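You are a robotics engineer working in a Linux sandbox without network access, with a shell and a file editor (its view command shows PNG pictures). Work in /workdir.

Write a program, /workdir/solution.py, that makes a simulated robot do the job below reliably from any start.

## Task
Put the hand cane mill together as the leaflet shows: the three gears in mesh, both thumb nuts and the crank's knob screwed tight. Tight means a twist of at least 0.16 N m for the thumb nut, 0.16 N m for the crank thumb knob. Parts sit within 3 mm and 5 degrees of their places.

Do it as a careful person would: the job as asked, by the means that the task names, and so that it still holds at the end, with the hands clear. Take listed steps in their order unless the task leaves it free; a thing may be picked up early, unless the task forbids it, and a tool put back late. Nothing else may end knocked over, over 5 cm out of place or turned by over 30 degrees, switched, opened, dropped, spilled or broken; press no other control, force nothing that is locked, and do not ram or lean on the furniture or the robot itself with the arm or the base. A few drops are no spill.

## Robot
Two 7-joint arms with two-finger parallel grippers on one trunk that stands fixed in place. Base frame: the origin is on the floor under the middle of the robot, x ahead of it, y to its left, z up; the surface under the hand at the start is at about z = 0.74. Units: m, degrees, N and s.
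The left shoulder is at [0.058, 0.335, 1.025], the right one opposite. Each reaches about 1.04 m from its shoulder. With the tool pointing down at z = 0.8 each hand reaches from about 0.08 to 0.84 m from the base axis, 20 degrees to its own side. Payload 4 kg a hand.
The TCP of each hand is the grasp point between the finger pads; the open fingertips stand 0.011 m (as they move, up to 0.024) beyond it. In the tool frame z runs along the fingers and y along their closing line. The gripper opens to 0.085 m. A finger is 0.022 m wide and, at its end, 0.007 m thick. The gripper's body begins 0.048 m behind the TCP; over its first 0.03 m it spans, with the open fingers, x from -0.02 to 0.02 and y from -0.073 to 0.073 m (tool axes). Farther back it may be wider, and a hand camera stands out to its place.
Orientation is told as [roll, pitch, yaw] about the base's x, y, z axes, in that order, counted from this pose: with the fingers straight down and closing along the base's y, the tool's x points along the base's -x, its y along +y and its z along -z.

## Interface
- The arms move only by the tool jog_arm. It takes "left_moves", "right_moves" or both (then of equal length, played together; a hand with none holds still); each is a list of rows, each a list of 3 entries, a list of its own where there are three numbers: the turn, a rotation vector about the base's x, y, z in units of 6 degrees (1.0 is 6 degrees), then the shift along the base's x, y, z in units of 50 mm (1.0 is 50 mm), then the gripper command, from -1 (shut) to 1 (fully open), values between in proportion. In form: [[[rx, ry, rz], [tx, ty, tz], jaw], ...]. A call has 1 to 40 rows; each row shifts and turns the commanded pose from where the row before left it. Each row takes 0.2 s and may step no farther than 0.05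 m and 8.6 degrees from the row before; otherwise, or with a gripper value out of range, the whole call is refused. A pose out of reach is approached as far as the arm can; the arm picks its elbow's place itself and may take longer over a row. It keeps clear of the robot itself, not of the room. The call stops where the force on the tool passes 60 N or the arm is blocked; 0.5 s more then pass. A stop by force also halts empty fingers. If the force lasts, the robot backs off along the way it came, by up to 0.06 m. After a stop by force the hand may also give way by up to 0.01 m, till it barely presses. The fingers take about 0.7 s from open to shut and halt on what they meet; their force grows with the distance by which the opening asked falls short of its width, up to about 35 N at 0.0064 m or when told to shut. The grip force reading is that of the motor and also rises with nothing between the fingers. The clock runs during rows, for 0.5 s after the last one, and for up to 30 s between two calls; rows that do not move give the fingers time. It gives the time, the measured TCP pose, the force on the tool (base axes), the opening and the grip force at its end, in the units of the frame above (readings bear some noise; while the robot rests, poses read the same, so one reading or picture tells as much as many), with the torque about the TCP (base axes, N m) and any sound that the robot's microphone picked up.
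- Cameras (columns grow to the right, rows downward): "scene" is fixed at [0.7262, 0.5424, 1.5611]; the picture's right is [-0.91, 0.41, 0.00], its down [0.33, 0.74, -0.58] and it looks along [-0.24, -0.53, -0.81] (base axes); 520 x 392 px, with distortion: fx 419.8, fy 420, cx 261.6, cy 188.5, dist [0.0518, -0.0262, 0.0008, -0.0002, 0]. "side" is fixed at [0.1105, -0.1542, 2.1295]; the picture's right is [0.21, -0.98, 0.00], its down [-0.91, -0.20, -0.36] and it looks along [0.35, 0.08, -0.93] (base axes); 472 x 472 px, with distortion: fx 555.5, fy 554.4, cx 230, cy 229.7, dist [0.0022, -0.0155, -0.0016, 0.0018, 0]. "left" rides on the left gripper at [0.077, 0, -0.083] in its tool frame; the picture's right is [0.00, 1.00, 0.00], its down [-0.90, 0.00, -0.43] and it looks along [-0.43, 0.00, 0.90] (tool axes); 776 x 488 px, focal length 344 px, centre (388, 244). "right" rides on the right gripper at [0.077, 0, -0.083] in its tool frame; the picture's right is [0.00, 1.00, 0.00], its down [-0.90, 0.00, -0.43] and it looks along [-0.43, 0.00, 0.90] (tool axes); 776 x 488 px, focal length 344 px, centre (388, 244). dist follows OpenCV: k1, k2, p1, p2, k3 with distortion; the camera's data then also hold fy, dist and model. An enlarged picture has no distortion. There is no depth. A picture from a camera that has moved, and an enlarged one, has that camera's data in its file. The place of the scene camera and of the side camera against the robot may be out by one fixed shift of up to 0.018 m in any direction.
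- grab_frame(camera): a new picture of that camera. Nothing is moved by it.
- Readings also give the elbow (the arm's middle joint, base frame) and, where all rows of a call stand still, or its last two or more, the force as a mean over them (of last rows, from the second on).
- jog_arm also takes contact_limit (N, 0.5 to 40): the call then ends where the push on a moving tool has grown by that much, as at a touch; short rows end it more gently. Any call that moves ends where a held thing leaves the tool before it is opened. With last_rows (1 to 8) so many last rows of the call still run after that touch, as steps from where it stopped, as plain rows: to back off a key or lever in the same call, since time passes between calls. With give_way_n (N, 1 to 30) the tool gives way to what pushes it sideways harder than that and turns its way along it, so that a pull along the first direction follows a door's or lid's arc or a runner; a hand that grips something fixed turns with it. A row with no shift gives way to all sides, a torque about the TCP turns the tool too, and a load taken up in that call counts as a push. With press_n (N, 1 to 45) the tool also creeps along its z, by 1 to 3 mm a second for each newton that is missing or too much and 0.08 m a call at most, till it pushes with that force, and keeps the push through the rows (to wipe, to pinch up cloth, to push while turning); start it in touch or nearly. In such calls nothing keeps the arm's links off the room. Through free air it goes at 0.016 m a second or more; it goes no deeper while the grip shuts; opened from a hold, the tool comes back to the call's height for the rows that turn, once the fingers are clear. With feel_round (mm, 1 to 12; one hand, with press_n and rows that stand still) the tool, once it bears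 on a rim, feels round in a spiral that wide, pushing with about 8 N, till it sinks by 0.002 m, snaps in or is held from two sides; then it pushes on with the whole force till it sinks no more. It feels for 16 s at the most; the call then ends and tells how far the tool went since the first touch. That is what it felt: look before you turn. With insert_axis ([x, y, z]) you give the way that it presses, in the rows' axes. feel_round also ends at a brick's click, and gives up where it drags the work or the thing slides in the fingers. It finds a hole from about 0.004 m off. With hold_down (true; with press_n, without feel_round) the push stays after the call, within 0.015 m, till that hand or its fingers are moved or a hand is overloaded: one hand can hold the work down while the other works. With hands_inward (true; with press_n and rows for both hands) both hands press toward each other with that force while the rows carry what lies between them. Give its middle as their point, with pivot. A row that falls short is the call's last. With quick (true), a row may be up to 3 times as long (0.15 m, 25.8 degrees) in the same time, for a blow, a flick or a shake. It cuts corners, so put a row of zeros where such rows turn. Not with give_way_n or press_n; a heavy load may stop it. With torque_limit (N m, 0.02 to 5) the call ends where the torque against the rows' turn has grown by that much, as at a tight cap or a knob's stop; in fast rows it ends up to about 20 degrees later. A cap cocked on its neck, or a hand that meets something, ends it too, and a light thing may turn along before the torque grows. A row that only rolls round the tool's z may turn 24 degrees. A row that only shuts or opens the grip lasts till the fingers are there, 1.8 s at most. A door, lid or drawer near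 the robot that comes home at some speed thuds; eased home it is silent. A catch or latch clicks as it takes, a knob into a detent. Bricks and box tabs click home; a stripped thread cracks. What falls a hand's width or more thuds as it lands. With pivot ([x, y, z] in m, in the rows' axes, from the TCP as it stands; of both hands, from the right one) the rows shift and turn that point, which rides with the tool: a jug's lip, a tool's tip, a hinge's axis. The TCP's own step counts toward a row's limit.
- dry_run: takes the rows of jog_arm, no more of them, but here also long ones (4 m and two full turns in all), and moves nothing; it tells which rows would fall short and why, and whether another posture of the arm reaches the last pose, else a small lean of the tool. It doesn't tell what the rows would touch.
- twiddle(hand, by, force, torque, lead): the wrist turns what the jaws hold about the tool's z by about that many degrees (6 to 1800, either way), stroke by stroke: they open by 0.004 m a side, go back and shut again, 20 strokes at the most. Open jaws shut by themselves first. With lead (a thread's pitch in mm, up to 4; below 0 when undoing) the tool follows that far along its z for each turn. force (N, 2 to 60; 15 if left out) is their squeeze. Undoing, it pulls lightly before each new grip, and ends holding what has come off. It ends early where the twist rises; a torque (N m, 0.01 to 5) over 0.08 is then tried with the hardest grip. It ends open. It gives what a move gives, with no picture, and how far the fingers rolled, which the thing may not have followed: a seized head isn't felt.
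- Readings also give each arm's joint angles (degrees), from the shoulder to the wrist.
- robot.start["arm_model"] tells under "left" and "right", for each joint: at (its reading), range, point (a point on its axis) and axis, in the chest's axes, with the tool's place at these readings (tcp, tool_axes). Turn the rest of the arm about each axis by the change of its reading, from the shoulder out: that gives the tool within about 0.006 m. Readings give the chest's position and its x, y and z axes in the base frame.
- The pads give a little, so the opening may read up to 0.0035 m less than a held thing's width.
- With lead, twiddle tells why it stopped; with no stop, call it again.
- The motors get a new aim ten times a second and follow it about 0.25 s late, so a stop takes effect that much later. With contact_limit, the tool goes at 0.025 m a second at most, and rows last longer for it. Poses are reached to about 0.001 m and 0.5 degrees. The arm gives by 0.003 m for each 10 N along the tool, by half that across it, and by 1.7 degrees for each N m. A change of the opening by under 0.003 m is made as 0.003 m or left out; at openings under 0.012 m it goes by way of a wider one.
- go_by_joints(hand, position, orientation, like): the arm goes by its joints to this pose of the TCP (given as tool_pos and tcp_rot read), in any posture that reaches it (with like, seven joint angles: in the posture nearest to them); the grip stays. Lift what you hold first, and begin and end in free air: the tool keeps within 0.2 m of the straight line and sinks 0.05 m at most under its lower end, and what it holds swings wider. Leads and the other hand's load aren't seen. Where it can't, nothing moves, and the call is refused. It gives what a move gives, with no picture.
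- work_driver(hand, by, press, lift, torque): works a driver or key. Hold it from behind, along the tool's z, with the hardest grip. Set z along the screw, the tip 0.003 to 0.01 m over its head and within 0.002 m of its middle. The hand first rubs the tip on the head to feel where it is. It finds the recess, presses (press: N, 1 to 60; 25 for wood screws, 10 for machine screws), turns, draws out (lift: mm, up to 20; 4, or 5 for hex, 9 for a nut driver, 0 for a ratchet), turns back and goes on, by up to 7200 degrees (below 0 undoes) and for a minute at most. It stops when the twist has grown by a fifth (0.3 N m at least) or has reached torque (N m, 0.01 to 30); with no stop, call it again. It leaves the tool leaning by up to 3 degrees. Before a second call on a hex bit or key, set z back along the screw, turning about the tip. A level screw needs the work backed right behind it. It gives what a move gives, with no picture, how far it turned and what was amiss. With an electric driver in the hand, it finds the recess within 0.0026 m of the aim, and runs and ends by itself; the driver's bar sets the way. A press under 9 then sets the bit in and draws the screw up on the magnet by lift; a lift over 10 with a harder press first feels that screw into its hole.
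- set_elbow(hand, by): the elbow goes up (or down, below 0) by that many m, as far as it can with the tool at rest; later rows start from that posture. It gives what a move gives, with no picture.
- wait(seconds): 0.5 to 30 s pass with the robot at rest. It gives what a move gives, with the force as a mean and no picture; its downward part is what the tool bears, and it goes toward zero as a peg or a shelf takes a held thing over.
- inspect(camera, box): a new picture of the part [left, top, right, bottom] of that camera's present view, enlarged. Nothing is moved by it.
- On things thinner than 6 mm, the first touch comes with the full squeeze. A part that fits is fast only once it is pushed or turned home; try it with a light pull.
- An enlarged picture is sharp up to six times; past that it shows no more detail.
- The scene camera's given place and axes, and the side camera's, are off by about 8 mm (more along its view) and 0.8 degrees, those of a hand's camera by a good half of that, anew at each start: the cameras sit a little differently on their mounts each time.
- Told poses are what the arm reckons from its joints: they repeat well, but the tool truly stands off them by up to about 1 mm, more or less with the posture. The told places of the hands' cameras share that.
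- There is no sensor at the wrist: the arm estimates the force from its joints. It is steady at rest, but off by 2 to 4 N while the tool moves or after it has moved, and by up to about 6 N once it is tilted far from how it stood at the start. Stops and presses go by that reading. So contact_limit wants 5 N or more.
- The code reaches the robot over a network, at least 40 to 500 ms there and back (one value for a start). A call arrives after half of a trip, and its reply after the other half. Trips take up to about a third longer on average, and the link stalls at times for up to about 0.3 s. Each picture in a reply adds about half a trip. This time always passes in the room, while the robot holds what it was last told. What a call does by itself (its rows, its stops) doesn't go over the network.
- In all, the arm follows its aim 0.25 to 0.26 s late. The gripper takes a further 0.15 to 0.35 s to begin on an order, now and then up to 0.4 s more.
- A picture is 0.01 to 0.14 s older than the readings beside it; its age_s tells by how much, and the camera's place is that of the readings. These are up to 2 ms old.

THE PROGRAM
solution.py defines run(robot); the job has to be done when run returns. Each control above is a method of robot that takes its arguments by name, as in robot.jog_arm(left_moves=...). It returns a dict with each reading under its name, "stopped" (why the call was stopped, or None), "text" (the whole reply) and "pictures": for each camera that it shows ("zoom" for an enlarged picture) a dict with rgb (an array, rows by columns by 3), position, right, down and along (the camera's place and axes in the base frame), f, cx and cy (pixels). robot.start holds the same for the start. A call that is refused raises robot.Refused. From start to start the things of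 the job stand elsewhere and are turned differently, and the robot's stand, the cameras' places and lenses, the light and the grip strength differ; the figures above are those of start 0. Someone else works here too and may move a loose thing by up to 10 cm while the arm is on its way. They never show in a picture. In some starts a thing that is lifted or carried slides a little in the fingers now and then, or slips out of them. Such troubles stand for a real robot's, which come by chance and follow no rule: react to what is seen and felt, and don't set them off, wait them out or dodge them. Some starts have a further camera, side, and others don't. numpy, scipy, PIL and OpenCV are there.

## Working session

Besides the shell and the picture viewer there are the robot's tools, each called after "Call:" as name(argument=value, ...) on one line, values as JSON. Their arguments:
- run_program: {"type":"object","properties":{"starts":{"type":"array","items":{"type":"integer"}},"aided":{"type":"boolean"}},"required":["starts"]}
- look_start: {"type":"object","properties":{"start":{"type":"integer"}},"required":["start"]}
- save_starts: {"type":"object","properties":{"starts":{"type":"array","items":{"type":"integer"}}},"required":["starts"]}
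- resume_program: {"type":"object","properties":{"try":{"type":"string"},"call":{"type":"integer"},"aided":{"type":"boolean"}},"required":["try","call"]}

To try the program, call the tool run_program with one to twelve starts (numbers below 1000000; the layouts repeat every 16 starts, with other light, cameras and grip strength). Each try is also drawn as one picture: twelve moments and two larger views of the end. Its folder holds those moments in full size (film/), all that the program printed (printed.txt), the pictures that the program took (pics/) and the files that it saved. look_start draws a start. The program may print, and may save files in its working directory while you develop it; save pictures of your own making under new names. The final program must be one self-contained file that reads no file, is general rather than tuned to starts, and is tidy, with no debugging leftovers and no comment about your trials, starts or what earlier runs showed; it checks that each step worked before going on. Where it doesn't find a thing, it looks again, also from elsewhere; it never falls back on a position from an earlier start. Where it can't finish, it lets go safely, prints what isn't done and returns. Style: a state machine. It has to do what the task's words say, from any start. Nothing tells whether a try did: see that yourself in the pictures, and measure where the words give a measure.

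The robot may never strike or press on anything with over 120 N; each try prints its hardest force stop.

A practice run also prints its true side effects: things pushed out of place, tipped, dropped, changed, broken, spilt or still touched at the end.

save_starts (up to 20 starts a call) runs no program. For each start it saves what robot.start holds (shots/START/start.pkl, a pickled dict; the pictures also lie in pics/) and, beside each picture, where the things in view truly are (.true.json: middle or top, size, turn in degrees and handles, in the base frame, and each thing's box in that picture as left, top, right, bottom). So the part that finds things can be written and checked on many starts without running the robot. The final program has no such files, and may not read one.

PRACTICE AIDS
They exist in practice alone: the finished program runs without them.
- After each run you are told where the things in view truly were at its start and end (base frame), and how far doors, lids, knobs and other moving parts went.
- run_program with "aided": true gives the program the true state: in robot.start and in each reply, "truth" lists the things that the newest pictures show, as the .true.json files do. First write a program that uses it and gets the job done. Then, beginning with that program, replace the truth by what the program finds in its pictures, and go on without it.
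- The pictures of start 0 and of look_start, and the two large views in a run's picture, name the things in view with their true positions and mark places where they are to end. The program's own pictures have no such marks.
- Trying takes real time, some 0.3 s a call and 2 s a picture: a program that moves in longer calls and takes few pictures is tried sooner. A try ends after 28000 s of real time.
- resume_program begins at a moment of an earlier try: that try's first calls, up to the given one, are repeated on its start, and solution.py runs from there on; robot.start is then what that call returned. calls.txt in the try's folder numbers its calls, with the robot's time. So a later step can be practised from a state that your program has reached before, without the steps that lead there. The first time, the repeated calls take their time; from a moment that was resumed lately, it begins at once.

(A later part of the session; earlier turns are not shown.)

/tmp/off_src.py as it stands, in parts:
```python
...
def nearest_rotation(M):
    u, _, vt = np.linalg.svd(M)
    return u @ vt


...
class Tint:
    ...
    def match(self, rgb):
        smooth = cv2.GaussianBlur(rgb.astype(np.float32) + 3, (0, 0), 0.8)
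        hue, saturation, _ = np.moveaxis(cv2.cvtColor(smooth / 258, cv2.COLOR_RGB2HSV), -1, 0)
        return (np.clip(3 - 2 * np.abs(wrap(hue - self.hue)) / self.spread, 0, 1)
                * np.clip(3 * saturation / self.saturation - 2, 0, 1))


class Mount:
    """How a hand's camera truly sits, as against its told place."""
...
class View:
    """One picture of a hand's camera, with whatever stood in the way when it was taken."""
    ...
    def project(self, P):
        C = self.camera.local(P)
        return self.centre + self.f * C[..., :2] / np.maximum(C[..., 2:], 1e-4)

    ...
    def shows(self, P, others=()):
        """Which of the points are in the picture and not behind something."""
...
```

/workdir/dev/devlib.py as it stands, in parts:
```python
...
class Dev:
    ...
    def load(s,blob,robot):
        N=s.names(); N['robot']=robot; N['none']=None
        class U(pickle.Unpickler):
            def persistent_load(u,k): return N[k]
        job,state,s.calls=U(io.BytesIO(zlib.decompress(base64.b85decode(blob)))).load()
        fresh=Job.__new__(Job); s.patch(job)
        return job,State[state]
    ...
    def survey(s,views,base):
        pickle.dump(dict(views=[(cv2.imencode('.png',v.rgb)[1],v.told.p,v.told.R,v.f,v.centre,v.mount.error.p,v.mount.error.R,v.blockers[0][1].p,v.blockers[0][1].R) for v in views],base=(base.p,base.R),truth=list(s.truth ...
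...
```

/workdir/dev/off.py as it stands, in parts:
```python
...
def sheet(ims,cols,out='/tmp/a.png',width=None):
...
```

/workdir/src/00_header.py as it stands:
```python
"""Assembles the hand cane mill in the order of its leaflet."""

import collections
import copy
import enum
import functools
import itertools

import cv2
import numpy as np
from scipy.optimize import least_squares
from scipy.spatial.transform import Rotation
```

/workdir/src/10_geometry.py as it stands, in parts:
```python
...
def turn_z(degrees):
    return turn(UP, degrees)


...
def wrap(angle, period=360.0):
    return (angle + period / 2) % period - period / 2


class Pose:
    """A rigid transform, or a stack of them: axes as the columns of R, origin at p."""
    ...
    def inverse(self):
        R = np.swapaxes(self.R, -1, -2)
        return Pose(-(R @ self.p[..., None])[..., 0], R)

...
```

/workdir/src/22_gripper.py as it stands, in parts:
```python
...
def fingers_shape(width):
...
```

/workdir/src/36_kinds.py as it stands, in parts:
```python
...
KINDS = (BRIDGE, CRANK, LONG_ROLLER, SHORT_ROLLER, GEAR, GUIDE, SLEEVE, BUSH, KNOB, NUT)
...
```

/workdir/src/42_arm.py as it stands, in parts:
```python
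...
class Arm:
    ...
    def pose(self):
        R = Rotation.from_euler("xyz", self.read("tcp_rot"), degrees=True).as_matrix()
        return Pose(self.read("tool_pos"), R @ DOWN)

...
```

```bash
cd /workdir; cat src/60_job.py; cat dev/devlib.py dev/build.py dev/off.py
```

```text
# ---------------------------------------------------------------- the job

LOOKOUT = 60 * MM
SQUARE_PLAY = 3.5
TIGHT = 0.16


class State(enum.Enum):
    EXPLORE = enum.auto()
    CHOOSE = enum.auto()
    TAKE = enum.auto()
    PASS = enum.auto()
    STEADY = enum.auto()
    CARRY = enum.auto()
    AIM = enum.auto()
    INSERT = enum.auto()
    SCREW = enum.auto()
    RELEASE = enum.auto()
    PRESS = enum.auto()
    CHECK = enum.auto()
    FINISH = enum.auto()
    END = enum.auto()


class Job:
    """The state machine: each state's method does one thing and returns the next state."""

    def __init__(self, robot):
        self.link = Link(robot)
        self.arms = left, right = Arm(self.link, "left"), Arm(self.link, "right")
        left.other, right.other = right, left
        self.scene = self.step = self.planner = self.taking = self.placing = None
        self.arm = self.part = self.seat = self.goal = self.steadier = None
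        self.keying = 0.0

    def run(self, state=State.EXPLORE):
        while state is not State.END:
            DEV.enter(self, state)  #DEV
            try:
                state = getattr(self, "on_" + state.name.lower())()
            except Trouble as trouble:
                DEV.log('TROUBLE', trouble)  #DEV
                state = State.END

    def on_explore(self):
        base, self.views = find_base(self.arms), []
        for arm in self.arms[::-1]:
            scene = unexplored(base)
            park(scene, arm.other)
            seen = calibrate(scene, arm)
            base = seen if arm.side < 0 else base
            self.views += survey(unexplored(base), arm)
        self.scene = Scene(base)
        DEV.parts(self)  #DEV
        return State.CHOOSE

    def on_choose(self):
        done = [part.step for part in self.scene.seated()]
        self.step = next((step for step in STEPS if not any(step is other for other in done)), None)
        if self.step is None:
            return State.FINISH
        self.planner = Planner(self.scene, self.step, self.scene.base @ self.step.seat)
        self.taking = self.planner.best_taking(self.arms, self.scene.loose(self.step.kind))
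        if self.taking is None:
            raise Trouble(f"no grip is found for the {self.step.kind.name}")
        self.arm, self.part = self.taking.arm, self.taking.part
        DEV.log('plan', self.step.kind.name, self.arm.name, 'cost', self.taking.cost, 'width', self.taking.grip.width, 'lean', angle_between((self.part.pose @ self.taking.grip.tool).axis, -UP), 'at', self.part.pose.p * 1000)  #DEV
        return State.TAKE

    # ---- getting hold of the part

    def grasp(self, arm, grip, known):
        """Come to the part, look at it closely and pinch it."""
        part = self.part
        arm.set_jaws(grip.width + 2 * SIDE_ROOM)
        travel(self.scene, arm, (part.pose @ grip.tool).backed(STANDOFF))
        view = arm.look(part.middle, part.shape.radius * 1.2 + 8 * MM)
        fit = refit(part, [view], self.scene.occluders(part), known)
        DEV.log('refit', fit.support, (fit.pose.p - part.pose.p) * 1000, rotvec(fit.pose.R @ part.pose.R.T)); DEV.show('take', view, [(part.shape, fit.pose)])  #DEV
        if fit.support < 0.35:
            raise Trouble(f"the {part.kind.name} is not where it was")
        part.pose = fit.pose
        tool = part.pose @ grip.tool
        arm.move(tool.backed(35 * MM))
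        touched = arm.feel(tool, 10)
        arm.set_jaws(0)
        DEV.log('shut', touched, arm.read('gripper_width') * 1000, arm.read('grip_force'), tool.local(arm.pose.p) * 1000, arm.read('ft_force'))  #DEV
        if not -4.5 < arm.width - grip.width < 2.5:
            raise Trouble(f"the {part.kind.name} is not between the fingers")
        arm.load, arm.span = part, grip.width
        arm.hold = grip.hold.shifted(arm.pose.local(tool.p) * [1, 0, 1])

    def let_go(self, arm, back=STANDOFF):
        arm.load = None
        arm.set_jaws(max(arm.opening, arm.span + 2 * LETTING_GO + 1))
        arm.move(arm.aim.backed(back), 0.02)

    def look_at_load(self):
        arm, part = self.arm, self.part
        view = arm.look(part.middle, part.shape.radius * 1.15 + 3 * MM)
        fit = refit_held(part, arm.pose, view)
        DEV.show('hold', view, [(part.shape, fit.pose)])  #DEV
        if fit.support > 0.35:
            part.pose, arm.hold = fit.pose, arm.pose.inverse() @ fit.pose

    def on_take(self):
        arm = self.arm
        park(self.scene, arm.other)
        self.grasp(arm, self.taking.grip, RESTING)
        arm.move(arm.aim.raised(30 * MM), 0.015)
        self.look_at_load()
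        return State.CARRY

    def on_pass(self):
        giver, taker = self.arm, self.arm.other
        meeting = self.planner.meeting(giver, self.part, giver.hold, giver.span)
        if meeting is None:
            raise Trouble(f"the {self.part.kind.name} can't be passed on as it is held")
        DEV.log('meeting', meeting.cost, meeting.grip.width, meeting.pose.p * 1000, (meeting.pose @ giver.hold.inverse()).axis, (meeting.pose @ meeting.grip.tool).axis)  #DEV
        travel(self.scene, giver, meeting.pose @ giver.hold.inverse())
        self.look_at_load()
        self.grasp(taker, meeting.grip, OFFERED)
        self.arm = taker
        self.let_go(giver)
        park(self.scene, giver)
        self.look_at_load()
        return State.CARRY

    def on_steady(self):
        """Have the other hand keep the crank from turning with the knob."""
        arm, crank = self.arm.other, self.scene.seated_at(STEPS[-2])
        tool = steadying(self.scene, arm, crank, self.scene.base @ self.step.seat).tool
        if tool is None:
            raise Trouble("the crank can't be held")
        arm.span = 31
        arm.set_jaws(arm.span + 2 * SIDE_ROOM)
        travel(self.scene, arm, tool.backed(STANDOFF))
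        arm.move(tool.backed(25 * MM))
        touched = arm.feel(tool, 8)
        arm.set_jaws(0)
        DEV.log('steady', touched, arm.read('gripper_width') * 1000, tool.axis, tool.R[:, 0], arm.read('ft_force'))  #DEV
        self.steadier = arm
        return State.CARRY

    # ---- bringing it to its seat

    def on_carry(self):
        arm = self.arm
        self.placing = self.planner.placing(arm, self.part, arm.hold, arm.span)
        DEV.log('placing', self.placing.cost, self.placing.drop * 1000)  #DEV
        if self.placing is NOWHERE:
            return State.PASS
        if self.step.kind is KNOB and not self.steadier:
            return State.STEADY
        self.seat = self.placing.tool @ arm.hold
        travel(self.scene, arm, within_reach(arm, self.placing.tool.raised(self.step.entry * MM + LOOKOUT)))
        return State.AIM

    def on_aim(self):
        arm, step, scene, seat = self.arm, self.step, self.scene, self.seat
        held = [(self.part.shape, self.part.pose)]
        view = arm.look(seat.raised(step.entry * MM / 2).p, 0.07)
        fit = fit_pose(scene.mill(), scene.base, [view], stiffness((0.8, 0.8, 0.5), 0.03), 1.2, held)
        shift = fit.pose.p - scene.base.p
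        DEV.log('mill', fit.support, shift * 1000); DEV.show('mill', view, [(scene.mill(), fit.pose)], held)  #DEV
        self.keying = 0.0
        if step.kind in (GEAR, CRANK):
            roller = scene.roller_under(seat)
            view = arm.look(seat.raised(12 * MM).p, 0.025)
            others = held + [(shape, pose.shifted(shift)) for shape, pose in scene.occluders(roller, self.part)]
            fit = refit_square(roller, shift, view, others)
            self.keying = wrap(fit.pose.yaw - seat.yaw, 90)
            DEV.log('square', fit.support, fit.count, fit.pose.yaw, (fit.pose.p - roller.pose.p - shift) * 1000, 'keying', self.keying); DEV.show('square', view, [(SQUARES[roller.kind], fit.pose)], others)  #DEV
            shift = shift + (fit.pose.p - roller.pose.p - shift) * [1, 1, 0]
            roller.pose = Pose(roller.pose.p, turn_z(fit.pose.yaw))
        self.seat = seat.shifted(shift)
        arm.move((self.seat.spun(self.keying) @ arm.hold.inverse()).raised(step.entry * MM + HOVER))
        self.look_at_load()
        return State.INSERT

    def height(self):
        """How far the part in the hand is above its seat."""
        return self.part.pose.p[2] - self.seat.p[2]

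    def spin(self, degrees):
        """Turn the part in the hand about the upright."""
        arm = self.arm
        goal = arm.aim.turned(turn_z(degrees), (arm.aim @ arm.hold).p)
        count = 1 + int(abs(degrees) / 4)
        arm.follow([arm.aim.turned(turn_z(degrees * (k + 1) / count), (goal @ arm.hold).p) for k in range(count)])

    def lower(self, height, slack, remedies):
        """Bring the part down to this height above its seat, trying the remedies where it catches."""
        for remedy in [*remedies, None]:
            touched = self.arm.feel(self.arm.aim.raised(height - self.height()), 8)
            DEV.log('down', touched, 'left', self.height() * 1000, 'xy', (self.part.pose.p - self.seat.p)[:2] * 1000, 'force', self.arm.read('ft_force'))  #DEV
            if self.height() < height + slack:
                return
            if remedy:
                remedy()
        raise Trouble(f"the {self.part.kind.name} won't go down")

    def on_insert(self):
        arm, step = self.arm, self.step
        above = self.seat.spun(self.keying).raised((step.entry + 3) * MM)
        arm.settle(above @ arm.hold.inverse(), above.p, 0.5 * MM)
        feel_round = functools.partial(arm.press, 12, feel_round=3)
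        remedies = [feel_round, feel_round]

        def wiggles(*turns):
            def wiggle(degrees):
                arm.move(arm.aim.raised(1.5 * MM))
                self.spin(degrees)
            return [functools.partial(wiggle, degrees) for degrees in turns]

        if step.kind in (NUT, KNOB):
            self.lower(2 * MM, 7.5 * MM, remedies)
            return State.SCREW
        if step.kind in (GEAR, CRANK):
            self.lower(12.5 * MM if step.kind is GEAR else 2 * MM, 2 * MM, wiggles(5, -10, 5) + remedies)
            overshoot = np.sign(self.keying) * min(abs(self.keying), SQUARE_PLAY)
            self.spin(wrap(self.seat.yaw - self.part.pose.yaw) - overshoot)
            self.spin(overshoot)
            remedies = wiggles(5, -10, 15, -20)
        if step.kind is BUSH:
            remedies.insert(0, functools.partial(arm.press, 25))
        drop = self.placing.drop
        self.lower(drop or -1.5 * MM, 2 * MM if drop else 3.5 * MM, remedies)
        return State.RELEASE

    def on_screw(self):
        arm, hold = self.arm, self.arm.hold
        for _ in range(6):
            risen = arm.twiddle(1800, 0.25)
            self.part.pose = arm.pose @ hold
            DEV.log('screwed', risen, self.height() * 1000)  #DEV
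            if risen and self.height() < 2.5 * MM and self.snug(arm):
                return State.RELEASE
        raise Trouble(f"the {self.part.kind.name} won't get tight")

    def snug(self, arm):
        """Give a last turn with the hardest grip, and tell whether it met with enough twist."""
        opening = arm.opening
        arm.move(arm.aim.spun(-20))
        arm.move(arm.aim.spun(4))
        arm.set_jaws(0)
        twists = [arm.twist()]
        for _ in range(4):
            arm.play([arm.aim.spun(4.5)] * 2)
            twists.append(arm.twist())
        arm.set_jaws(opening)
        DEV.log('snug', np.array(twists), arm.twist())  #DEV
        return max(twists) - twists[0] > TIGHT

    def on_release(self):
        self.let_go(self.arm, 25 * MM if self.step.kind is BUSH else STANDOFF)
        if self.steadier:
            self.let_go(self.steadier)
            self.steadier = None
        return State.PRESS if self.step.kind is BUSH else State.CHECK

    def on_press(self):
        """Push a bush home with the shut fingertips."""
        arm, top = self.arm, self.seat.raised(19.5 * MM).p
        tool = Pose(top, arm.aim.R).backed(tip_reach(0) * MM)
        tool = tool.raised(top[2] - tool(fingers_shape(0).hull)[:, 2].min())
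        arm.set_jaws(0)
        arm.move(tool.raised(14 * MM))
        for newtons in (30, 45, None):
            arm.feel(tool.raised(-3 * MM), 8)
            DEV.log('press touch', (arm.pose.p - tool.p) * 1000, arm.read('ft_force'))  #DEV
            if arm.pose.p[2] - tool.p[2] < 0.8 * MM or newtons is None:
                break
            arm.press(newtons, 8)
            DEV.log('pressed', (arm.pose.p - tool.p) * 1000, arm.read('ft_force'))  #DEV
            arm.move(tool.shifted(UP * (arm.pose.p[2] - tool.p[2] + 3 * MM)), 0.005)
        arm.move(arm.aim.raised(10 * MM), 0.01)
        arm.opening = 40
        arm.move(arm.aim.backed(STANDOFF - 20 * MM), 0.02)
        return State.CHECK

    def on_check(self):
        arm, part = self.arm, self.part
        seat = self.scene.base @ self.step.seat
        part.pose = seat.spun(Pose(R=seat.R.T @ part.pose.R).yaw)
        view = arm.look(part.middle, part.shape.radius * 1.2 + 25 * MM)
        mill = fit_pose(self.scene.mill(), self.scene.base, [view], stiffness((0.8, 0.8, 0.5), 0.03), 1.2, [(part.shape, part.pose)])
        shift = mill.pose.p - self.scene.base.p
        fit = fit_pose(part.shape, part.pose.shifted(shift), [view.tinted(part.kind.tint)], stiffness((0.3, 0.3, 3), (1, 1, 5)), 2.0, self.scene.occluders(part))
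        DEV.log('check', mill.support, fit.support, (fit.pose.p - shift - seat.p) * 1000, fit.pose.tilt, fit.pose.yaw); DEV.show('check', view, [(part.shape, fit.pose)], self.scene.occluders(part))  #DEV
        part.step, part.margin = self.step, 1.2 * MM
        return State.CHOOSE

    def on_finish(self):
        for arm in self.arms:
            park(self.scene, arm)
        return State.END


def run(robot):
    Job(robot).run()
# ---- development aids
import pickle, time, io, base64, zlib
class Dev:
    def __init__(s): s.f=None; s.n=0; s.t=0; s.calls=0; s.t0=time.process_time(); s.truth={}; s.stop=99; s.verbose=False; s.states=True
    def log(s,*a):
        if s.f is None: s.f=open('log.txt','w')
        def f(x):
            if isinstance(x,(float,np.floating)): return '%.2f'%x
            if isinstance(x,np.ndarray): return '['+' '.join('%.2f'%v for v in x.ravel())+']'
            return str(x)
        s.f.write('%d %.0fs '%(s.calls,s.t)+' '.join(map(f,a))+'\n'); s.f.flush()
    def called(s,control,arguments,reply):
        s.calls+=1; s.t=reply.get('t',s.t)
        for t in reply.get('truth',[]): s.truth[t['name'],tuple(t['centre'])]=t
        special=control=='twiddle' or any(k in arguments for k in('press_n','torque_limit','give_way_n'))
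        if special or s.verbose and control=='jog_arm':
            s.log('   text',control,' | '.join(l for l in reply['text'].split('\n') if not l.startswith(('left_','right_','chest','t:','truth')))[:330])
        elif reply.get('stopped') and 'changed by as much' not in str(reply['stopped']): s.log('   stopped',control,str(reply['stopped'])[:200])
        for k in reply:
            if ('sound' in k or 'heard' in k) and reply[k]: s.log('   SOUND',k,reply[k])
        if control=='dry_run' and any('fall short' in k for k in reply): s.log('   dry',reply['text'][:300].replace('\n',' | '))
    def show(s,tag,view,items,others=()):
        im=view.rgb.copy()
        for shape,pose in items:
            for u in view.project(pose(view.visible_edges(shape,pose,others)[0])):
                cv2.circle(im,(int(round(u[0]*8)),int(round(u[1]*8))),5,(255,0,255),-1,cv2.LINE_AA,3)
        cv2.putText(im,'%d %s'%(s.calls,tag),(4,22),0,.75,(255,255,0),2)
        cv2.imwrite('o%04d_%s.jpg'%(s.calls,tag.replace(' ','_')),im[...,::-1],[1,85])
    def joints(s,arm):
        sp,sw,b,r=arm.posture(arm.pose); s.log('   joints',arm.name,arm.read('joint angles'),'model spare',sp*1000,'swivel',sw,'bend',b,'roll',r*arm.side)
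    def names(s):
        N={k:v for k,v in globals().items() if isinstance(v,(type,Shape,Kind,Placing)) and getattr(v,'__module__',__name__)==__name__}
        for k,st in enumerate(STEPS): N['step%d'%k]=st
        for k in KINDS: N['shape '+k.name]=k.shape
        return N
    def save(s,job,state):
        N={id(v):k for k,v in s.names().items()}
        class P(pickle.Pickler):
            def persistent_id(p,o):
                if o is job.link.robot: return 'robot'
                if isinstance(o,Planner): return None
                if isinstance(o,np.ndarray) and o.dtype==np.uint8 and o.size>1e5: return 'none'
                if isinstance(o,np.ndarray) and o.dtype==np.float32 and o.size>1e5: return 'none'
                return N.get(id(o))
        pl=getattr(job,'planner',None); keep=pl and pl.checked
        if pl: pl.checked={}
        with open('s%04d.pkl'%s.calls,'wb') as f: P(f).dump((job,state.name,s.calls))
        if pl: pl.checked=keep
    def load(s,blob,robot):
        N=s.names(); N['robot']=robot; N['none']=None
        class U(pickle.Unpickler):
            def persistent_load(u,k): return N[k]
        job,state,s.calls=U(io.BytesIO(zlib.decompress(base64.b85decode(blob)))).load()
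        fresh=Job.__new__(Job); s.patch(job)
        return job,State[state]
    def patch(s,job): pass
    def enter(s,job,state):
        s.log('==',state.name,job.step.kind.name if job.step and state.name!='CHOOSE' else '','cpu %.0f'%(time.process_time()-s.t0))
        if job.scene and s.states: s.save(job,state)
        if state.name=='CHOOSE' and job.scene and len(job.scene.seated())>=s.stop: raise SystemExit
    def survey(s,views,base):
        pickle.dump(dict(views=[(cv2.imencode('.png',v.rgb)[1],v.told.p,v.told.R,v.f,v.centre,v.mount.error.p,v.mount.error.R,v.blockers[0][1].p,v.blockers[0][1].R) for v in views],base=(base.p,base.R),truth=list(s.truth.values())),open('survey.pkl','wb'))
    def parts(s,job):
        sc=job.scene; sc.clutter=[Thing(LEAFLET,sc.base@at_mm(162,0,-30),5)]; K={k.name:k for k in KINDS}
        s.survey(job.views,sc.base); job.views=[]
        for t in s.truth.values():
            k=K[t['name']]; yaw=t['yaw']+{'mill bridge':90,'mill crank':90}.get(k.name,0); R=turn_z(yaw)
            if t['tilt']>5: s.log('odd',t['name'],t['tilt'])
            sc.parts.append(Part(k,Pose(np.array(t['centre'])-R@k.shape.middle,R)))
        s.log('parts',len(sc.parts))
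DEV=Dev()


import sys,glob,os,zlib,base64
A=sys.argv[1:]; final='final' in A
out=''
for f in sorted(glob.glob('/workdir/src/*.py')):
    t=open(f).read()
    if final: t=''.join(l for l in t.splitlines(True) if not l.rstrip().endswith('#DEV'))
    out+=t
    if f.endswith('00_header.py') and not final: out+=open('/workdir/dev/devlib.py').read()
if not final:
    out+='\n\ndef run(robot):\n    try: Job(robot).run()\n    except SystemExit: pass\n'
if 'resume' in A:
    run,call=A[A.index('resume')+1:][:2]
    blob=base64.b85encode(zlib.compress(open(f'/workdir/runs/{run}/s{int(call):04d}.pkl','rb').read()))
    out+=f'\n\nBLOB={blob!r}\ndef resume(job,state): job.run(state)\ndef run(robot):\n    try: resume(*DEV.load(BLOB,robot))\n    except SystemExit: pass\n'
for a in A:
    if a.endswith('.py'): out+='\n\n'+open(a).read()
    if a.startswith('stop='): out+='\nDEV.stop=%s\n'%a[5:]
open('/workdir/solution.py','w').write(out.rstrip()+'\n'); compile(out,'solution.py','exec'); print(out.count('\n'),'lines',len(out),'bytes')
import sys,glob,os,types,zlib,base64,json
import numpy as np
np.set_printoptions(precision=3,suppress=True,linewidth=160)
src=''
for f in sorted(glob.glob('/workdir/src/*.py')):
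    src+=open(f).read()
    if f.endswith('00_header.py'): src+=open('/workdir/dev/devlib.py').read()
open('/tmp/off_src.py','w').write(src)
exec(compile(src,'/tmp/off_src.py','exec'))
DEV.f=sys.stdout; DEV.show=lambda *a,**k:None
from PIL import Image
def state(run,call):
    job,st=DEV.load(base64.b85encode(zlib.compress(open(f'/workdir/runs/{run}/s{call:04d}.pkl','rb').read())),None); return job
def overlay(view,items,scale=1,crop=False,others=()):
    im=cv2.resize(view.rgb,None,fx=scale,fy=scale,interpolation=cv2.INTER_CUBIC).copy(); U=[]
    for s,pose in items:
        P,T=view.visible_edges(s,pose,others)
        uv=(view.project(pose(P))+0.5)*scale-0.5; U.append(uv)
        for u in uv: cv2.circle(im,(int(round(u[0]*8)),int(round(u[1]*8))),5,(255,0,255),-1,cv2.LINE_AA,3)
    if crop and sum(map(len,U)):
        U=np.vstack(U); a=np.maximum(U.min(0)-25,0).astype(int); b=(U.max(0)+25).astype(int); im=im[a[1]:b[1],a[0]:b[0]]
    return im
def sheet(ims,cols,out='/tmp/a.png',width=None):
    rows=[]
    for i in range(0,len(ims),cols):
        r=ims[i:i+cols]; h=max(x.shape[0] for x in r)
        rows.append(np.hstack([np.pad(x,((0,h-x.shape[0]),(0,2),(0,0))) for x in r]))
    w=max(r.shape[1] for r in rows)
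    M=np.vstack([np.pad(r,((0,2),(0,w-r.shape[1]),(0,0))) for r in rows])
    if width and M.shape[1]>width: M=cv2.resize(M,None,fx=width/M.shape[1],fy=width/M.shape[1],interpolation=cv2.INTER_AREA)
    Image.fromarray(M).save(out)
```

```bash
cd /workdir; head -c 2200 truth_all.txt; echo; grep -n -v "tilt *0\b" truth_all.txt | head -5; cat dev/cal005.py dev/lg.sh dev/x4.py dev/xu.py; ls shots | head -40
```

```text
--- 0 [0.4978, 0.2179, 1.0629] [0.4999, -0.214, 1.0047] [-0.1, -0.1, 0.0] [0.0, 0.0, 0.0] [0.0002, 0.0001, 1.0248] ['scene', 'right', 'left', 'side']
   brass gear [0.413, -0.378, 0.751] [0.054, 0.054, 0.022] -174.0 0 [0.74, 0.762] 
   brass gear [0.446, -0.266, 0.751] [0.054, 0.054, 0.022] 167.0 0 [0.74, 0.762] 
   brass gear [0.563, -0.481, 0.759] [0.054, 0.054, 0.022] -90.0 0 [0.748, 0.77] 
   bronze bush [0.491, 0.281, 0.75] [0.028, 0.028, 0.02] 171.0 0 [0.74, 0.759] 
   bronze bush [0.536, 0.225, 0.758] [0.028, 0.028, 0.02] 165.0 0 [0.748, 0.767] 
   bronze bush [0.589, 0.093, 0.758] [0.028, 0.028, 0.02] 178.0 0 [0.748, 0.767] 
   cane guide [0.668, 0.07, 0.779] [0.032, 0.006, 0.062] -90.0 0 [0.748, 0.81] 
   long roller [0.831, 0.286, 0.807] [0.044, 0.044, 0.134] 102.0 0 [0.74, 0.874] 
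   mill bridge [0.768, -0.395, 0.761] [0.196, 0.058, 0.01] -90.0 0 [0.756, 0.766] 
   mill crank [0.663, -0.349, 0.776] [0.154, 0.031, 0.056] -90.0 0 [0.748, 0.804] 
   short roller [0.722, 0.149, 0.803] [0.044, 0.044, 0.11] -92.0 0 [0.748, 0.858] 
   short roller [0.73, 0.084, 0.803] [0.044, 0.044, 0.11] -178.0 0 [0.748, 0.858] 
   spacer sleeve [0.651, 0.131, 0.783] [0.018, 0.018, 0.07] -176.0 0 [0.748, 0.818] 
   spacer sleeve [0.779, 0.166, 0.783] [0.018, 0.018, 0.07] -54.0 0 [0.748, 0.818] 
   thumb nut [0.526, 0.102, 0.755] [0.03, 0.03, 0.014] 97.0 0 [0.748, 0.762] 
   thumb nut [0.551, -0.291, 0.755] [0.03, 0.03, 0.014] 53.0 0 [0.748, 0.762] 
--- 1 [0.5551, 0.3473, 0.9966] [0.4383, -0.1401, 1.0721] [0.0, -0.1, 0.0] [0.0, -0.1, 0.0] [0.0001, 0.0001, 1.0248] ['scene', 'right', 'left', 'side']
   brass gear [0.433, -0.317, 0.751] [0.054, 0.054, 0.022] 162.0 0 [0.74, 0.762] 
   brass gear [0.605, -0.369, 0.759] [0.054, 0.054, 0.022] 55.0 0 [0.748, 0.77] 
   brass gear [0.676, -0.516, 0.759] [0.054, 0.054, 0.022] 7.0 0 [0.748, 0.77] 
   bronze bush [0.52, -0.091, 0.75] [0.028, 0.028, 0.02] -15.0 180 [0.74, 0.76] 
   bronze bush [0.542, 0.147, 0.75] [0.028, 0.028, 0.02] -164.0 0 [0.74, 0.759] 
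   bronze bush [0.626, 0.191, 0.758] [0.028, 0.028, 0.02] 8.0 0 [0.748, 0.767] 
   cane guide [0.718, 0.07, 0.779] [0.032, 0.006, 0.062] -90.0 0 [0.748, 0.81] 
   long roller [0.888, 
1:--- 0 [0.4978, 0.2179, 1.0629] [0.4999, -0.214, 1.0047] [-0.1, -0.1, 0.0] [0.0, 0.0, 0.0] [0.0002, 0.0001, 1.0248] ['scene', 'right', 'left', 'side']
2:   brass gear [0.413, -0.378, 0.751] [0.054, 0.054, 0.022] -174.0 0 [0.74, 0.762] 
3:   brass gear [0.446, -0.266, 0.751] [0.054, 0.054, 0.022] 167.0 0 [0.74, 0.762] 
4:   brass gear [0.563, -0.481, 0.759] [0.054, 0.054, 0.022] -90.0 0 [0.748, 0.77] 
5:   bronze bush [0.491, 0.281, 0.75] [0.028, 0.028, 0.02] 171.0 0 [0.74, 0.759] 
from measure import *
def calib(n):
    run=f'005_start{n}'; P=pics(run); T=pickle.load(open(f'/workdir/runs/{run}/truth.pkl','rb'))
    g=[t for t in T if t['name']=='cane guide'][0]['centre']; guess=Pose([g[0]+.01,g[1]-.2,.77])
    M={'right':Mount(),'left':Mount()}; rel=[]
    for h,idx in (('right',range(9,13)),('left',range(19,22))):
        for k in idx:
            v=View(readpic(P[k]),M[h]); rel.append((h,v.told,v.camera.inverse()@sight_base(v,guess).pose))
    noise=np.repeat([.4*MM,np.radians(.12)],3); spread=np.tile(np.repeat([5*MM,np.radians(.6)],3),2)
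    def un(x): return {'right':nudged(Pose(),x[:6]),'left':nudged(Pose(),x[6:12])},Pose([x[12],x[13],.7697],turn_z(x[14]))
    def res(x):
        e,b=un(x); return np.concatenate([difference(t@e[h]@s,b)/noise for h,t,s in rel]+[x[:12]/spread])
    r=least_squares(res,np.r_[np.zeros(12),guess.p[:2],0],loss='soft_l1',x_scale='jac'); e,b=un(r.x)
    return {h:(e[h].p,e[h].R) for h in e},(b.p,b.R)
def load005(n):
    C=pickle.load(open('/workdir/dev/cal005.pkl','rb'))[n]; M={}
    for h in C[0]: M[h]=Mount(); M[h].error=Pose(*C[0][h])
    V=[View(readpic(f),M['right' if k<13 else 'left']) for k,f in enumerate(pics(f'005_start{n}'))]
    return V,Pose(*C[1]),pickle.load(open(f'/workdir/runs/005_start{n}/truth.pkl','rb'))
if __name__=='__main__':
    pickle.dump({n:calib(n) for n in (1,2,3,6,7,9,11,12,13,14)},open('cal005.pkl','wb'))
#!/bin/bash
# lg.sh RUN FROM TO [exclude-regex] [width]
awk -v a=${2:-0} -v b=${3:-99999} '$1+0>=a && $1+0<=b' /workdir/runs/$1/log.txt | grep -Ev "${4:-zzzz}" | cut -c1-${5:-230} | sed -E 's/^([0-9]+) [0-9]+s/\1/'
def resume(job,state):
    job.steadier=None; job.keying=0.
    job.scene.parts.append(Part(KNOB,Pose((0.646,-0.41,0.748))))
    job.run(state)
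def until(job,state,last):
    while state is not last:
        DEV.enter(job,state); state=getattr(job,'on_'+state.name.lower())()
    DEV.enter(job,state)
def rep(job,tag):
    a=job.arm; DEV.log(tag,'h',job.height()*1000,'xy',(a.pose.p-job.goal.p)[:2]*1000,'yaw',a.pose.yaw,'F',a.read('ft_force'),'M',a.read('moment')*100,'w',a.read('gripper_width')*1000)
0
1
10
11
12
13
14
15
16
2
3
32
4
5
6
7
8
9
```

View /workdir/start0/pics/000_scene.png

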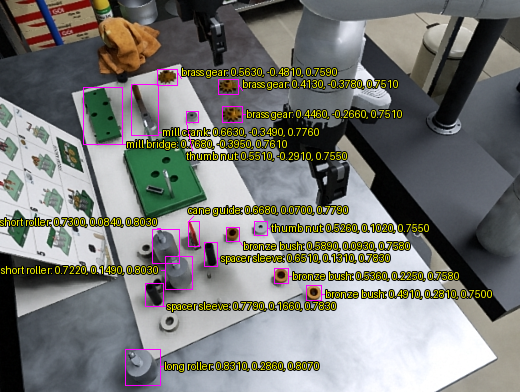

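```bash
cd /workdir; awk '/^---/{l=$2; next} {s=$0; n=split($0,a,"]"); split(a[3],b," "); if (b[2]+0!=0) print l, $0}' truth_all.txt | sed 's/  */ /g' | cut -c1-120; python3 - <<'E'
import re,collections,numpy as np
L=None;D=collections.defaultdict(list);G={}
rows=[]
for l in open('/workdir/truth_all.txt'):
    if l.startswith('---'): L=int(l.split()[1]); continue
    m=re.match(r'\s*([a-z ]+) \[(.*?)\]',l); p=np.array(eval('['+m[2]+']')); rows.append((L,m[1],p))
    if m[1]=='cane guide': G[L]=p
for L,n,p in rows: D[n].append(p[:2]-G[L][:2]-[.01,-.2])
for n in D: a=np.array(D[n])*1000; print(n,len(a),a.min(0).round(),a.max(0).round())
print(np.array([G[k][:2]+[.01,-.2] for k in G]).T)
E
```

```text
1 bronze bush [0.52, -0.091, 0.75] [0.028, 0.028, 0.02] -15.0 180 [0.74, 0.76] 
1 thumb nut [0.547, 0.0, 0.749] [0.03, 0.03, 0.014] -172.0 13 [0.738, 0.759] 
2 long roller [0.601, 0.083, 0.77] [0.044, 0.044, 0.134] 99.0 90 [0.745, 0.795] 
3 short roller [0.679, 0.131, 0.77] [0.044, 0.044, 0.11] -156.0 90 [0.739, 0.801] 
3 thumb nut [0.447, -0.164, 0.749] [0.03, 0.03, 0.014] -150.0 13 [0.737, 0.76] 
5 bronze bush [0.412, 0.169, 0.75] [0.028, 0.028, 0.02] 175.0 180 [0.74, 0.76] 
6 brass gear [0.451, -0.359, 0.757] [0.054, 0.054, 0.022] 24.0 15 [0.738, 0.777] 
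7 brass gear [0.438, -0.404, 0.755] [0.054, 0.054, 0.022] 140.0 11 [0.738, 0.773] 
7 short roller [0.742, 0.201, 0.762] [0.044, 0.044, 0.11] 180.0 90 [0.736, 0.788] 
9 brass gear [0.443, -0.424, 0.756] [0.054, 0.054, 0.022] -11.0 12 [0.739, 0.773] 
9 brass gear [0.446, -0.229, 0.756] [0.054, 0.054, 0.022] -114.0 13 [0.738, 0.775] 
9 short roller [0.583, 0.299, 0.762] [0.044, 0.044, 0.11] -179.0 90 [0.732, 0.791] 
9 thumb nut [0.452, -0.089, 0.752] [0.03, 0.03, 0.014] 131.0 41 [0.733, 0.771] 
10 short roller [0.806, 0.216, 0.77] [0.044, 0.044, 0.11] -22.0 90 [0.74, 0.799] 
11 brass gear [0.447, -0.442, 0.757] [0.054, 0.054, 0.022] 39.0 13 [0.737, 0.776] 
11 bronze bush [0.448, -0.145, 0.752] [0.028, 0.028, 0.02] 112.0 70 [0.73, 0.774] 
11 short roller [0.731, 0.277, 0.762] [0.044, 0.044, 0.11] -7.0 90 [0.737, 0.787] 
12 brass gear [0.504, -0.267, 0.758] [0.054, 0.054, 0.022] -96.0 18 [0.739, 0.778] 
12 bronze bush [0.464, -0.004, 0.75] [0.028, 0.028, 0.02] -15.0 180 [0.74, 0.76] 
12 bronze bush [0.591, 0.238, 0.752] [0.028, 0.028, 0.02] 129.0 70 [0.733, 0.772] 
13 long roller [0.868, 0.093, 0.762] [0.044, 0.044, 0.134] 90.0 90 [0.731, 0.793] 
13 short roller [0.832, -0.047, 0.762] [0.044, 0.044, 0.11] 22.0 90 [0.732, 0.791] 
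14 brass gear [0.45, -0.204, 0.757] [0.054, 0.054, 0.022] 162.0 15 [0.738, 0.776] 
14 bronze bush [0.409, 0.205, 0.75] [0.028, 0.028, 0.02] 130.0 180 [0.74, 0.76] 
14 long roller [0.622, 0.213, 0.77] [0.044, 0.044, 0.134] 68.0 90 [0.745, 0.795] 
14 spacer sleeve [0.56, 0.269, 0.748] [0.018, 0.018, 0.07] -84.0 90 [0.737, 0.76] 
brass gear 48 [-295. -386.] [-52. 129.]
bronze bush 48 [-317.  -15.] [-76. 421.]
cane guide 16 [-10. 200.] [-10. 200.]
long roller 16 [-27. 262.] [240. 420.]
mill bridge 16 [  90. -265.] [  90. -265.]
mill crank 16 [ -42. -225.] [   4. -141.]
short roller 32 [-45. -70.] [204. 481.]
spacer sleeve 32 [-68. 233.] [169. 449.]
thumb nut 32 [-283. -168.] [ 33. 242.]
[[ 0.678  0.728  0.628  0.628  0.628  0.628  0.628  0.628  0.628  0.628
   0.678  0.628  0.678  0.628  0.628  0.678]
 [-0.13  -0.13  -0.18  -0.13  -0.18  -0.18  -0.18  -0.28  -0.18  -0.18
  -0.13  -0.18  -0.18  -0.18  -0.18  -0.08 ]]
```

```bash
cd /workdir/dev; cat > sv.py <<'E'
from off import *
import pickle
def load_survey(run):
    S=pickle.load(open(f'/workdir/runs/{run}/survey.pkl','rb')); V=[]
    for png,p,R,f,c,ep,eR,tp,tR in S['views']:
        m=Mount(); m.error=Pose(ep,eR); rgb=cv2.imdecode(png,1)
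        v=View(dict(rgb=rgb,right=R[:,0],down=R[:,1],along=R[:,2],position=p,f=f,cx=c[0]+.5,cy=c[1]+.5),m,[(fingers_shape(85),Pose(tp,tR))]); V.append(v)
    return V,Pose(*S['base']),S['truth']
if __name__=='__main__':
    V,b,T=load_survey(sys.argv[1]); sheet([v.rgb for v in V],4,width=1900)
E
python3 sv.py 011_start4
```

```text
(no output)
```

View /tmp/a.png

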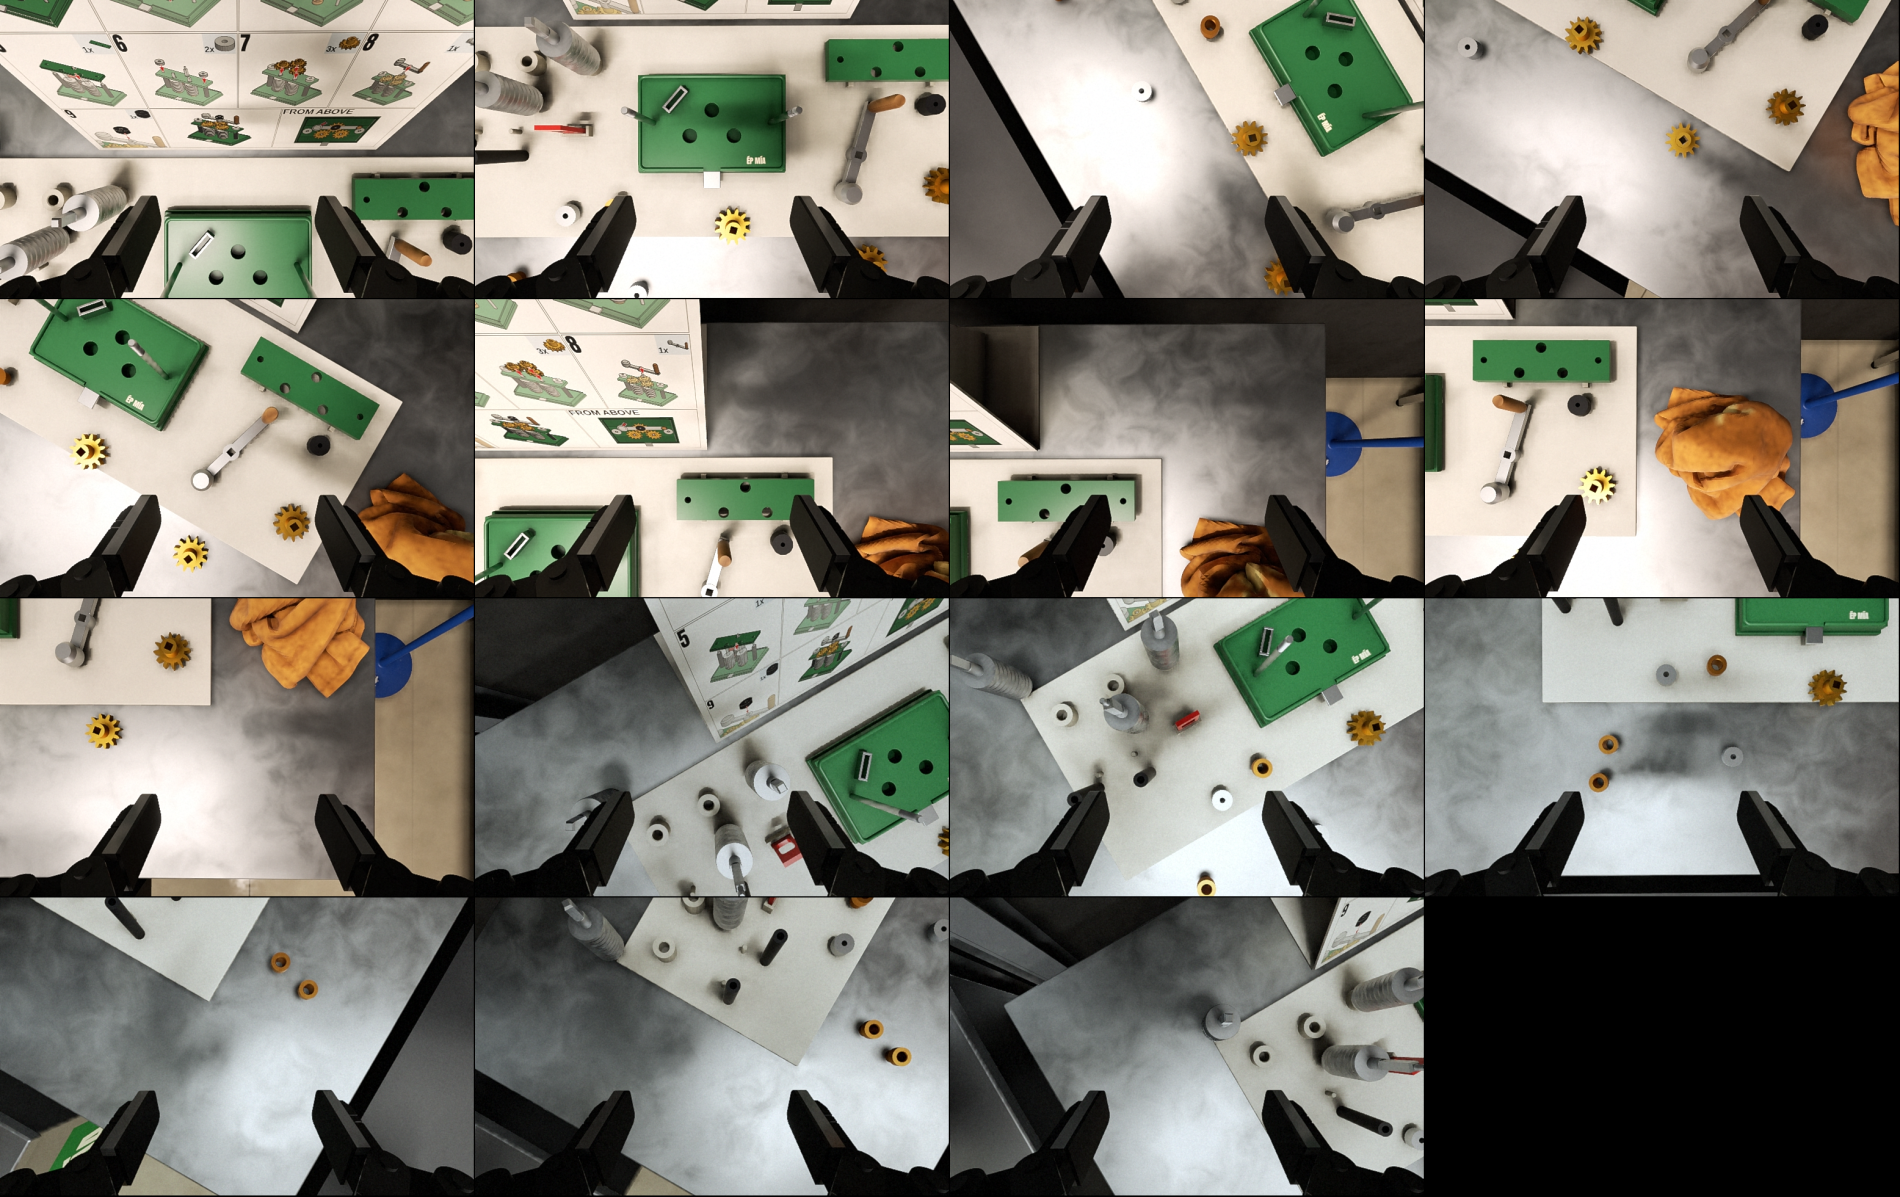

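```bash
cd /workdir/dev; cat > sv.py <<'E'
from off import *
import pickle
def load_survey(run):
    S=pickle.load(open(f'/workdir/runs/{run}/survey.pkl','rb')); V=[]
    for png,p,R,f,c,ep,eR,tp,tR in S['views']:
        m=Mount(); m.error=Pose(ep,eR); rgb=cv2.imdecode(png,1)
        v=View(dict(rgb=rgb,right=R[:,0],down=R[:,1],along=R[:,2],position=p,f=f,cx=c[0]+.5,cy=c[1]+.5),m,[(fingers_shape(85),Pose(tp,tR))]); V.append(v)
    return V,Pose(*S['base']),S['truth']
EYE=Pose((0.077,0,-0.083),nearest_rotation(np.column_stack([[0,1,0],[-.9,0,-.43],[-.43,0,.9]])))
def load_old(n,close=False):
    C=pickle.load(open('/workdir/dev/cal005.pkl','rb'))[n]; M={}; V=[]
    for h in C[0]: M[h]=Mount(); M[h].error=Pose(*C[0][h])
    F=sorted(f for f in glob.glob(f'/workdir/runs/005_start{n}/pics/*.png') if not os.path.basename(f).startswith('000'))
    for k,f in enumerate(F):
        if not (k>=22 if close else k<9 or 13<=k<19): continue
        d=json.load(open(f[:-4]+'.json')); d['rgb']=np.array(Image.open(f).convert('RGB'))
        v=View(d,M['right' if k<13 else 'left']); v.blockers=[(fingers_shape(0),v.told@EYE.inverse())]; V.append(v)
    return V,Pose(*C[1]),pickle.load(open(f'/workdir/runs/005_start{n}/truth.pkl','rb'))
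def load(name): return load_old(int(name)) if name.isdigit() else load_survey(name)
SETS=['1','2','3','6','7','9','11','12','13','14','010_start0','011_start4','011_start8','011_start15']
KN={k.name:k for k in KINDS}
if __name__=='__main__':
    V,b,T=load(sys.argv[1]); sheet([v.rgb for v in V],4,width=1900)
E
ls ../runs/005_start1/pics | head -12 | tr '\n' ' '; cat ../runs/005_start1/pics/00[1-9]*.json | head -c 500; echo
cat > t30.py <<'E'
from sv import *
D=collections.defaultdict(list)
for name in SETS:
    V,b,T=load(name)
    for v in V:
        rgb=cv2.GaussianBlur(v.rgb.astype(np.float32)+3,(0,0),.8); px=rgb[::6,::6].reshape(-1,3); px=px[(px.min(1)>60)&(px.max(1)<250)]
        cast=np.median(px/px.mean(1,keepdims=True),0); white=np.percentile(px.mean(1),85)
        hsv=cv2.cvtColor((rgb/cast/258).astype(np.float32),cv2.COLOR_RGB2HSV); D['cast'].append([*cast,white])
        for t in T:
            if t['tilt']>5: continue
            k=KN[t['name']]; R=turn_z(t['yaw']+{'mill bridge':90,'mill crank':90}.get(k.name,0)); pose=Pose(np.array(t['centre'])-R@k.shape.middle,R)
            P=pose(k.shape.middle+.8*(k.shape.skin-k.shape.middle))[::3]
            if not v.shows(P).all(): continue
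            uv=v.project(P).round().astype(int); c=hsv[uv[:,1],uv[:,0]]; c[:,0]=wrap(c[:,0]); D[k.name].append([*np.median(c,0),np.median(c[:,2])*258/white])
for k in D: print(k,len(D[k]),*[np.percentile(np.array(D[k])[:,j],[2,10,50,90,98]).round(2) for j in range(4)])
E
python3 t30.py
```

```text
000_left.json 000_left.png 000_right.json 000_right.png 000_scene.json 000_scene.png 000_side.json 000_side.png 005_right.json 005_right.png 007_right.json 007_right.png {"position": [0.284, -0.5169, 1.0637], "right": [0.0067, 1.0, -0.0048], "down": [0.9045, -0.004, 0.4263], "along": [0.4263, -0.0073, -0.9045], "f": 343.5, "cx": 388.0, "cy": 244.0, "age_s": 0.12}{"position": [0.4436, -0.5188, 1.0632], "right": [-0.0021, 1.0, -0.0045], "down": [0.9036, 0.0038, 0.4283], "along": [0.4283, -0.0031, -0.9036], "f": 343.5, "cx": 388.0, "cy": 244.0, "age_s": 0.112}{"position": [0.6032, -0.5194, 1.0619], "right": [-0.0028, 1.0, 0.0037], "down": [0.9005, 0.0009, 0.4349], 
cast 210 [0.95 0.97 1.   1.04 1.06] [1.   1.   1.01 1.02 1.02] [0.93 0.95 0.99 1.02 1.05] [191.77 202.62 220.73 233.4  238.02]
brass gear 140 [30.79 33.08 37.53 47.39 56.76] [0.35 0.62 0.83 0.9  0.91] [0.33 0.37 0.52 0.81 0.96] [0.39 0.43 0.6  0.95 1.08]
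thumb nut 139 [-156.53 -148.49 -122.38   40.21  108.24] [0.01 0.01 0.03 0.06 0.1 ] [0.35 0.41 0.58 0.92 1.02] [0.43 0.5  0.7  1.06 1.19]
mill crank 50 [-142.04 -138.06 -121.22   21.58   29.29] [0.03 0.04 0.05 0.07 0.08] [0.27 0.3  0.52 0.79 0.85] [0.31 0.35 0.6  0.94 0.97]
short roller 64 [-147.11 -136.27   17.73   63.61   85.81] [0.01 0.02 0.04 0.06 0.09] [0.37 0.41 0.5  0.6  0.67] [0.45 0.52 0.58 0.7  0.8 ]
cane guide 67 [2.47 3.17 3.9  4.42 5.25] [0.53 0.56 0.67 0.75 0.77] [0.47 0.57 0.72 0.85 0.9 ] [0.58 0.68 0.83 0.97 1.05]
bronze bush 185 [28.89 29.38 30.16 35.05 44.29] [0.41 0.65 0.75 0.8  0.82] [0.34 0.4  0.56 0.78 0.93] [0.42 0.51 0.65 0.91 1.05]
spacer sleeve 94 [-137.59  -13.09   33.3    45.22   60.72] [0.04 0.05 0.09 0.12 0.15] [0.07 0.08 0.15 0.21 0.25] [0.08 0.1  0.17 0.24 0.29]
mill bridge 28 [135.22 135.7  137.21 139.85 141.12] [0.53 0.54 0.56 0.6  0.61] [0.29 0.35 0.43 0.48 0.51] [0.32 0.42 0.48 0.54 0.57]
long roller 25 [-140.35 -133.41  -69.82   37.41   43.01] [0.02 0.02 0.04 0.05 0.06] [0.35 0.37 0.49 0.61 0.68] [0.43 0.46 0.57 0.69 0.77]
```

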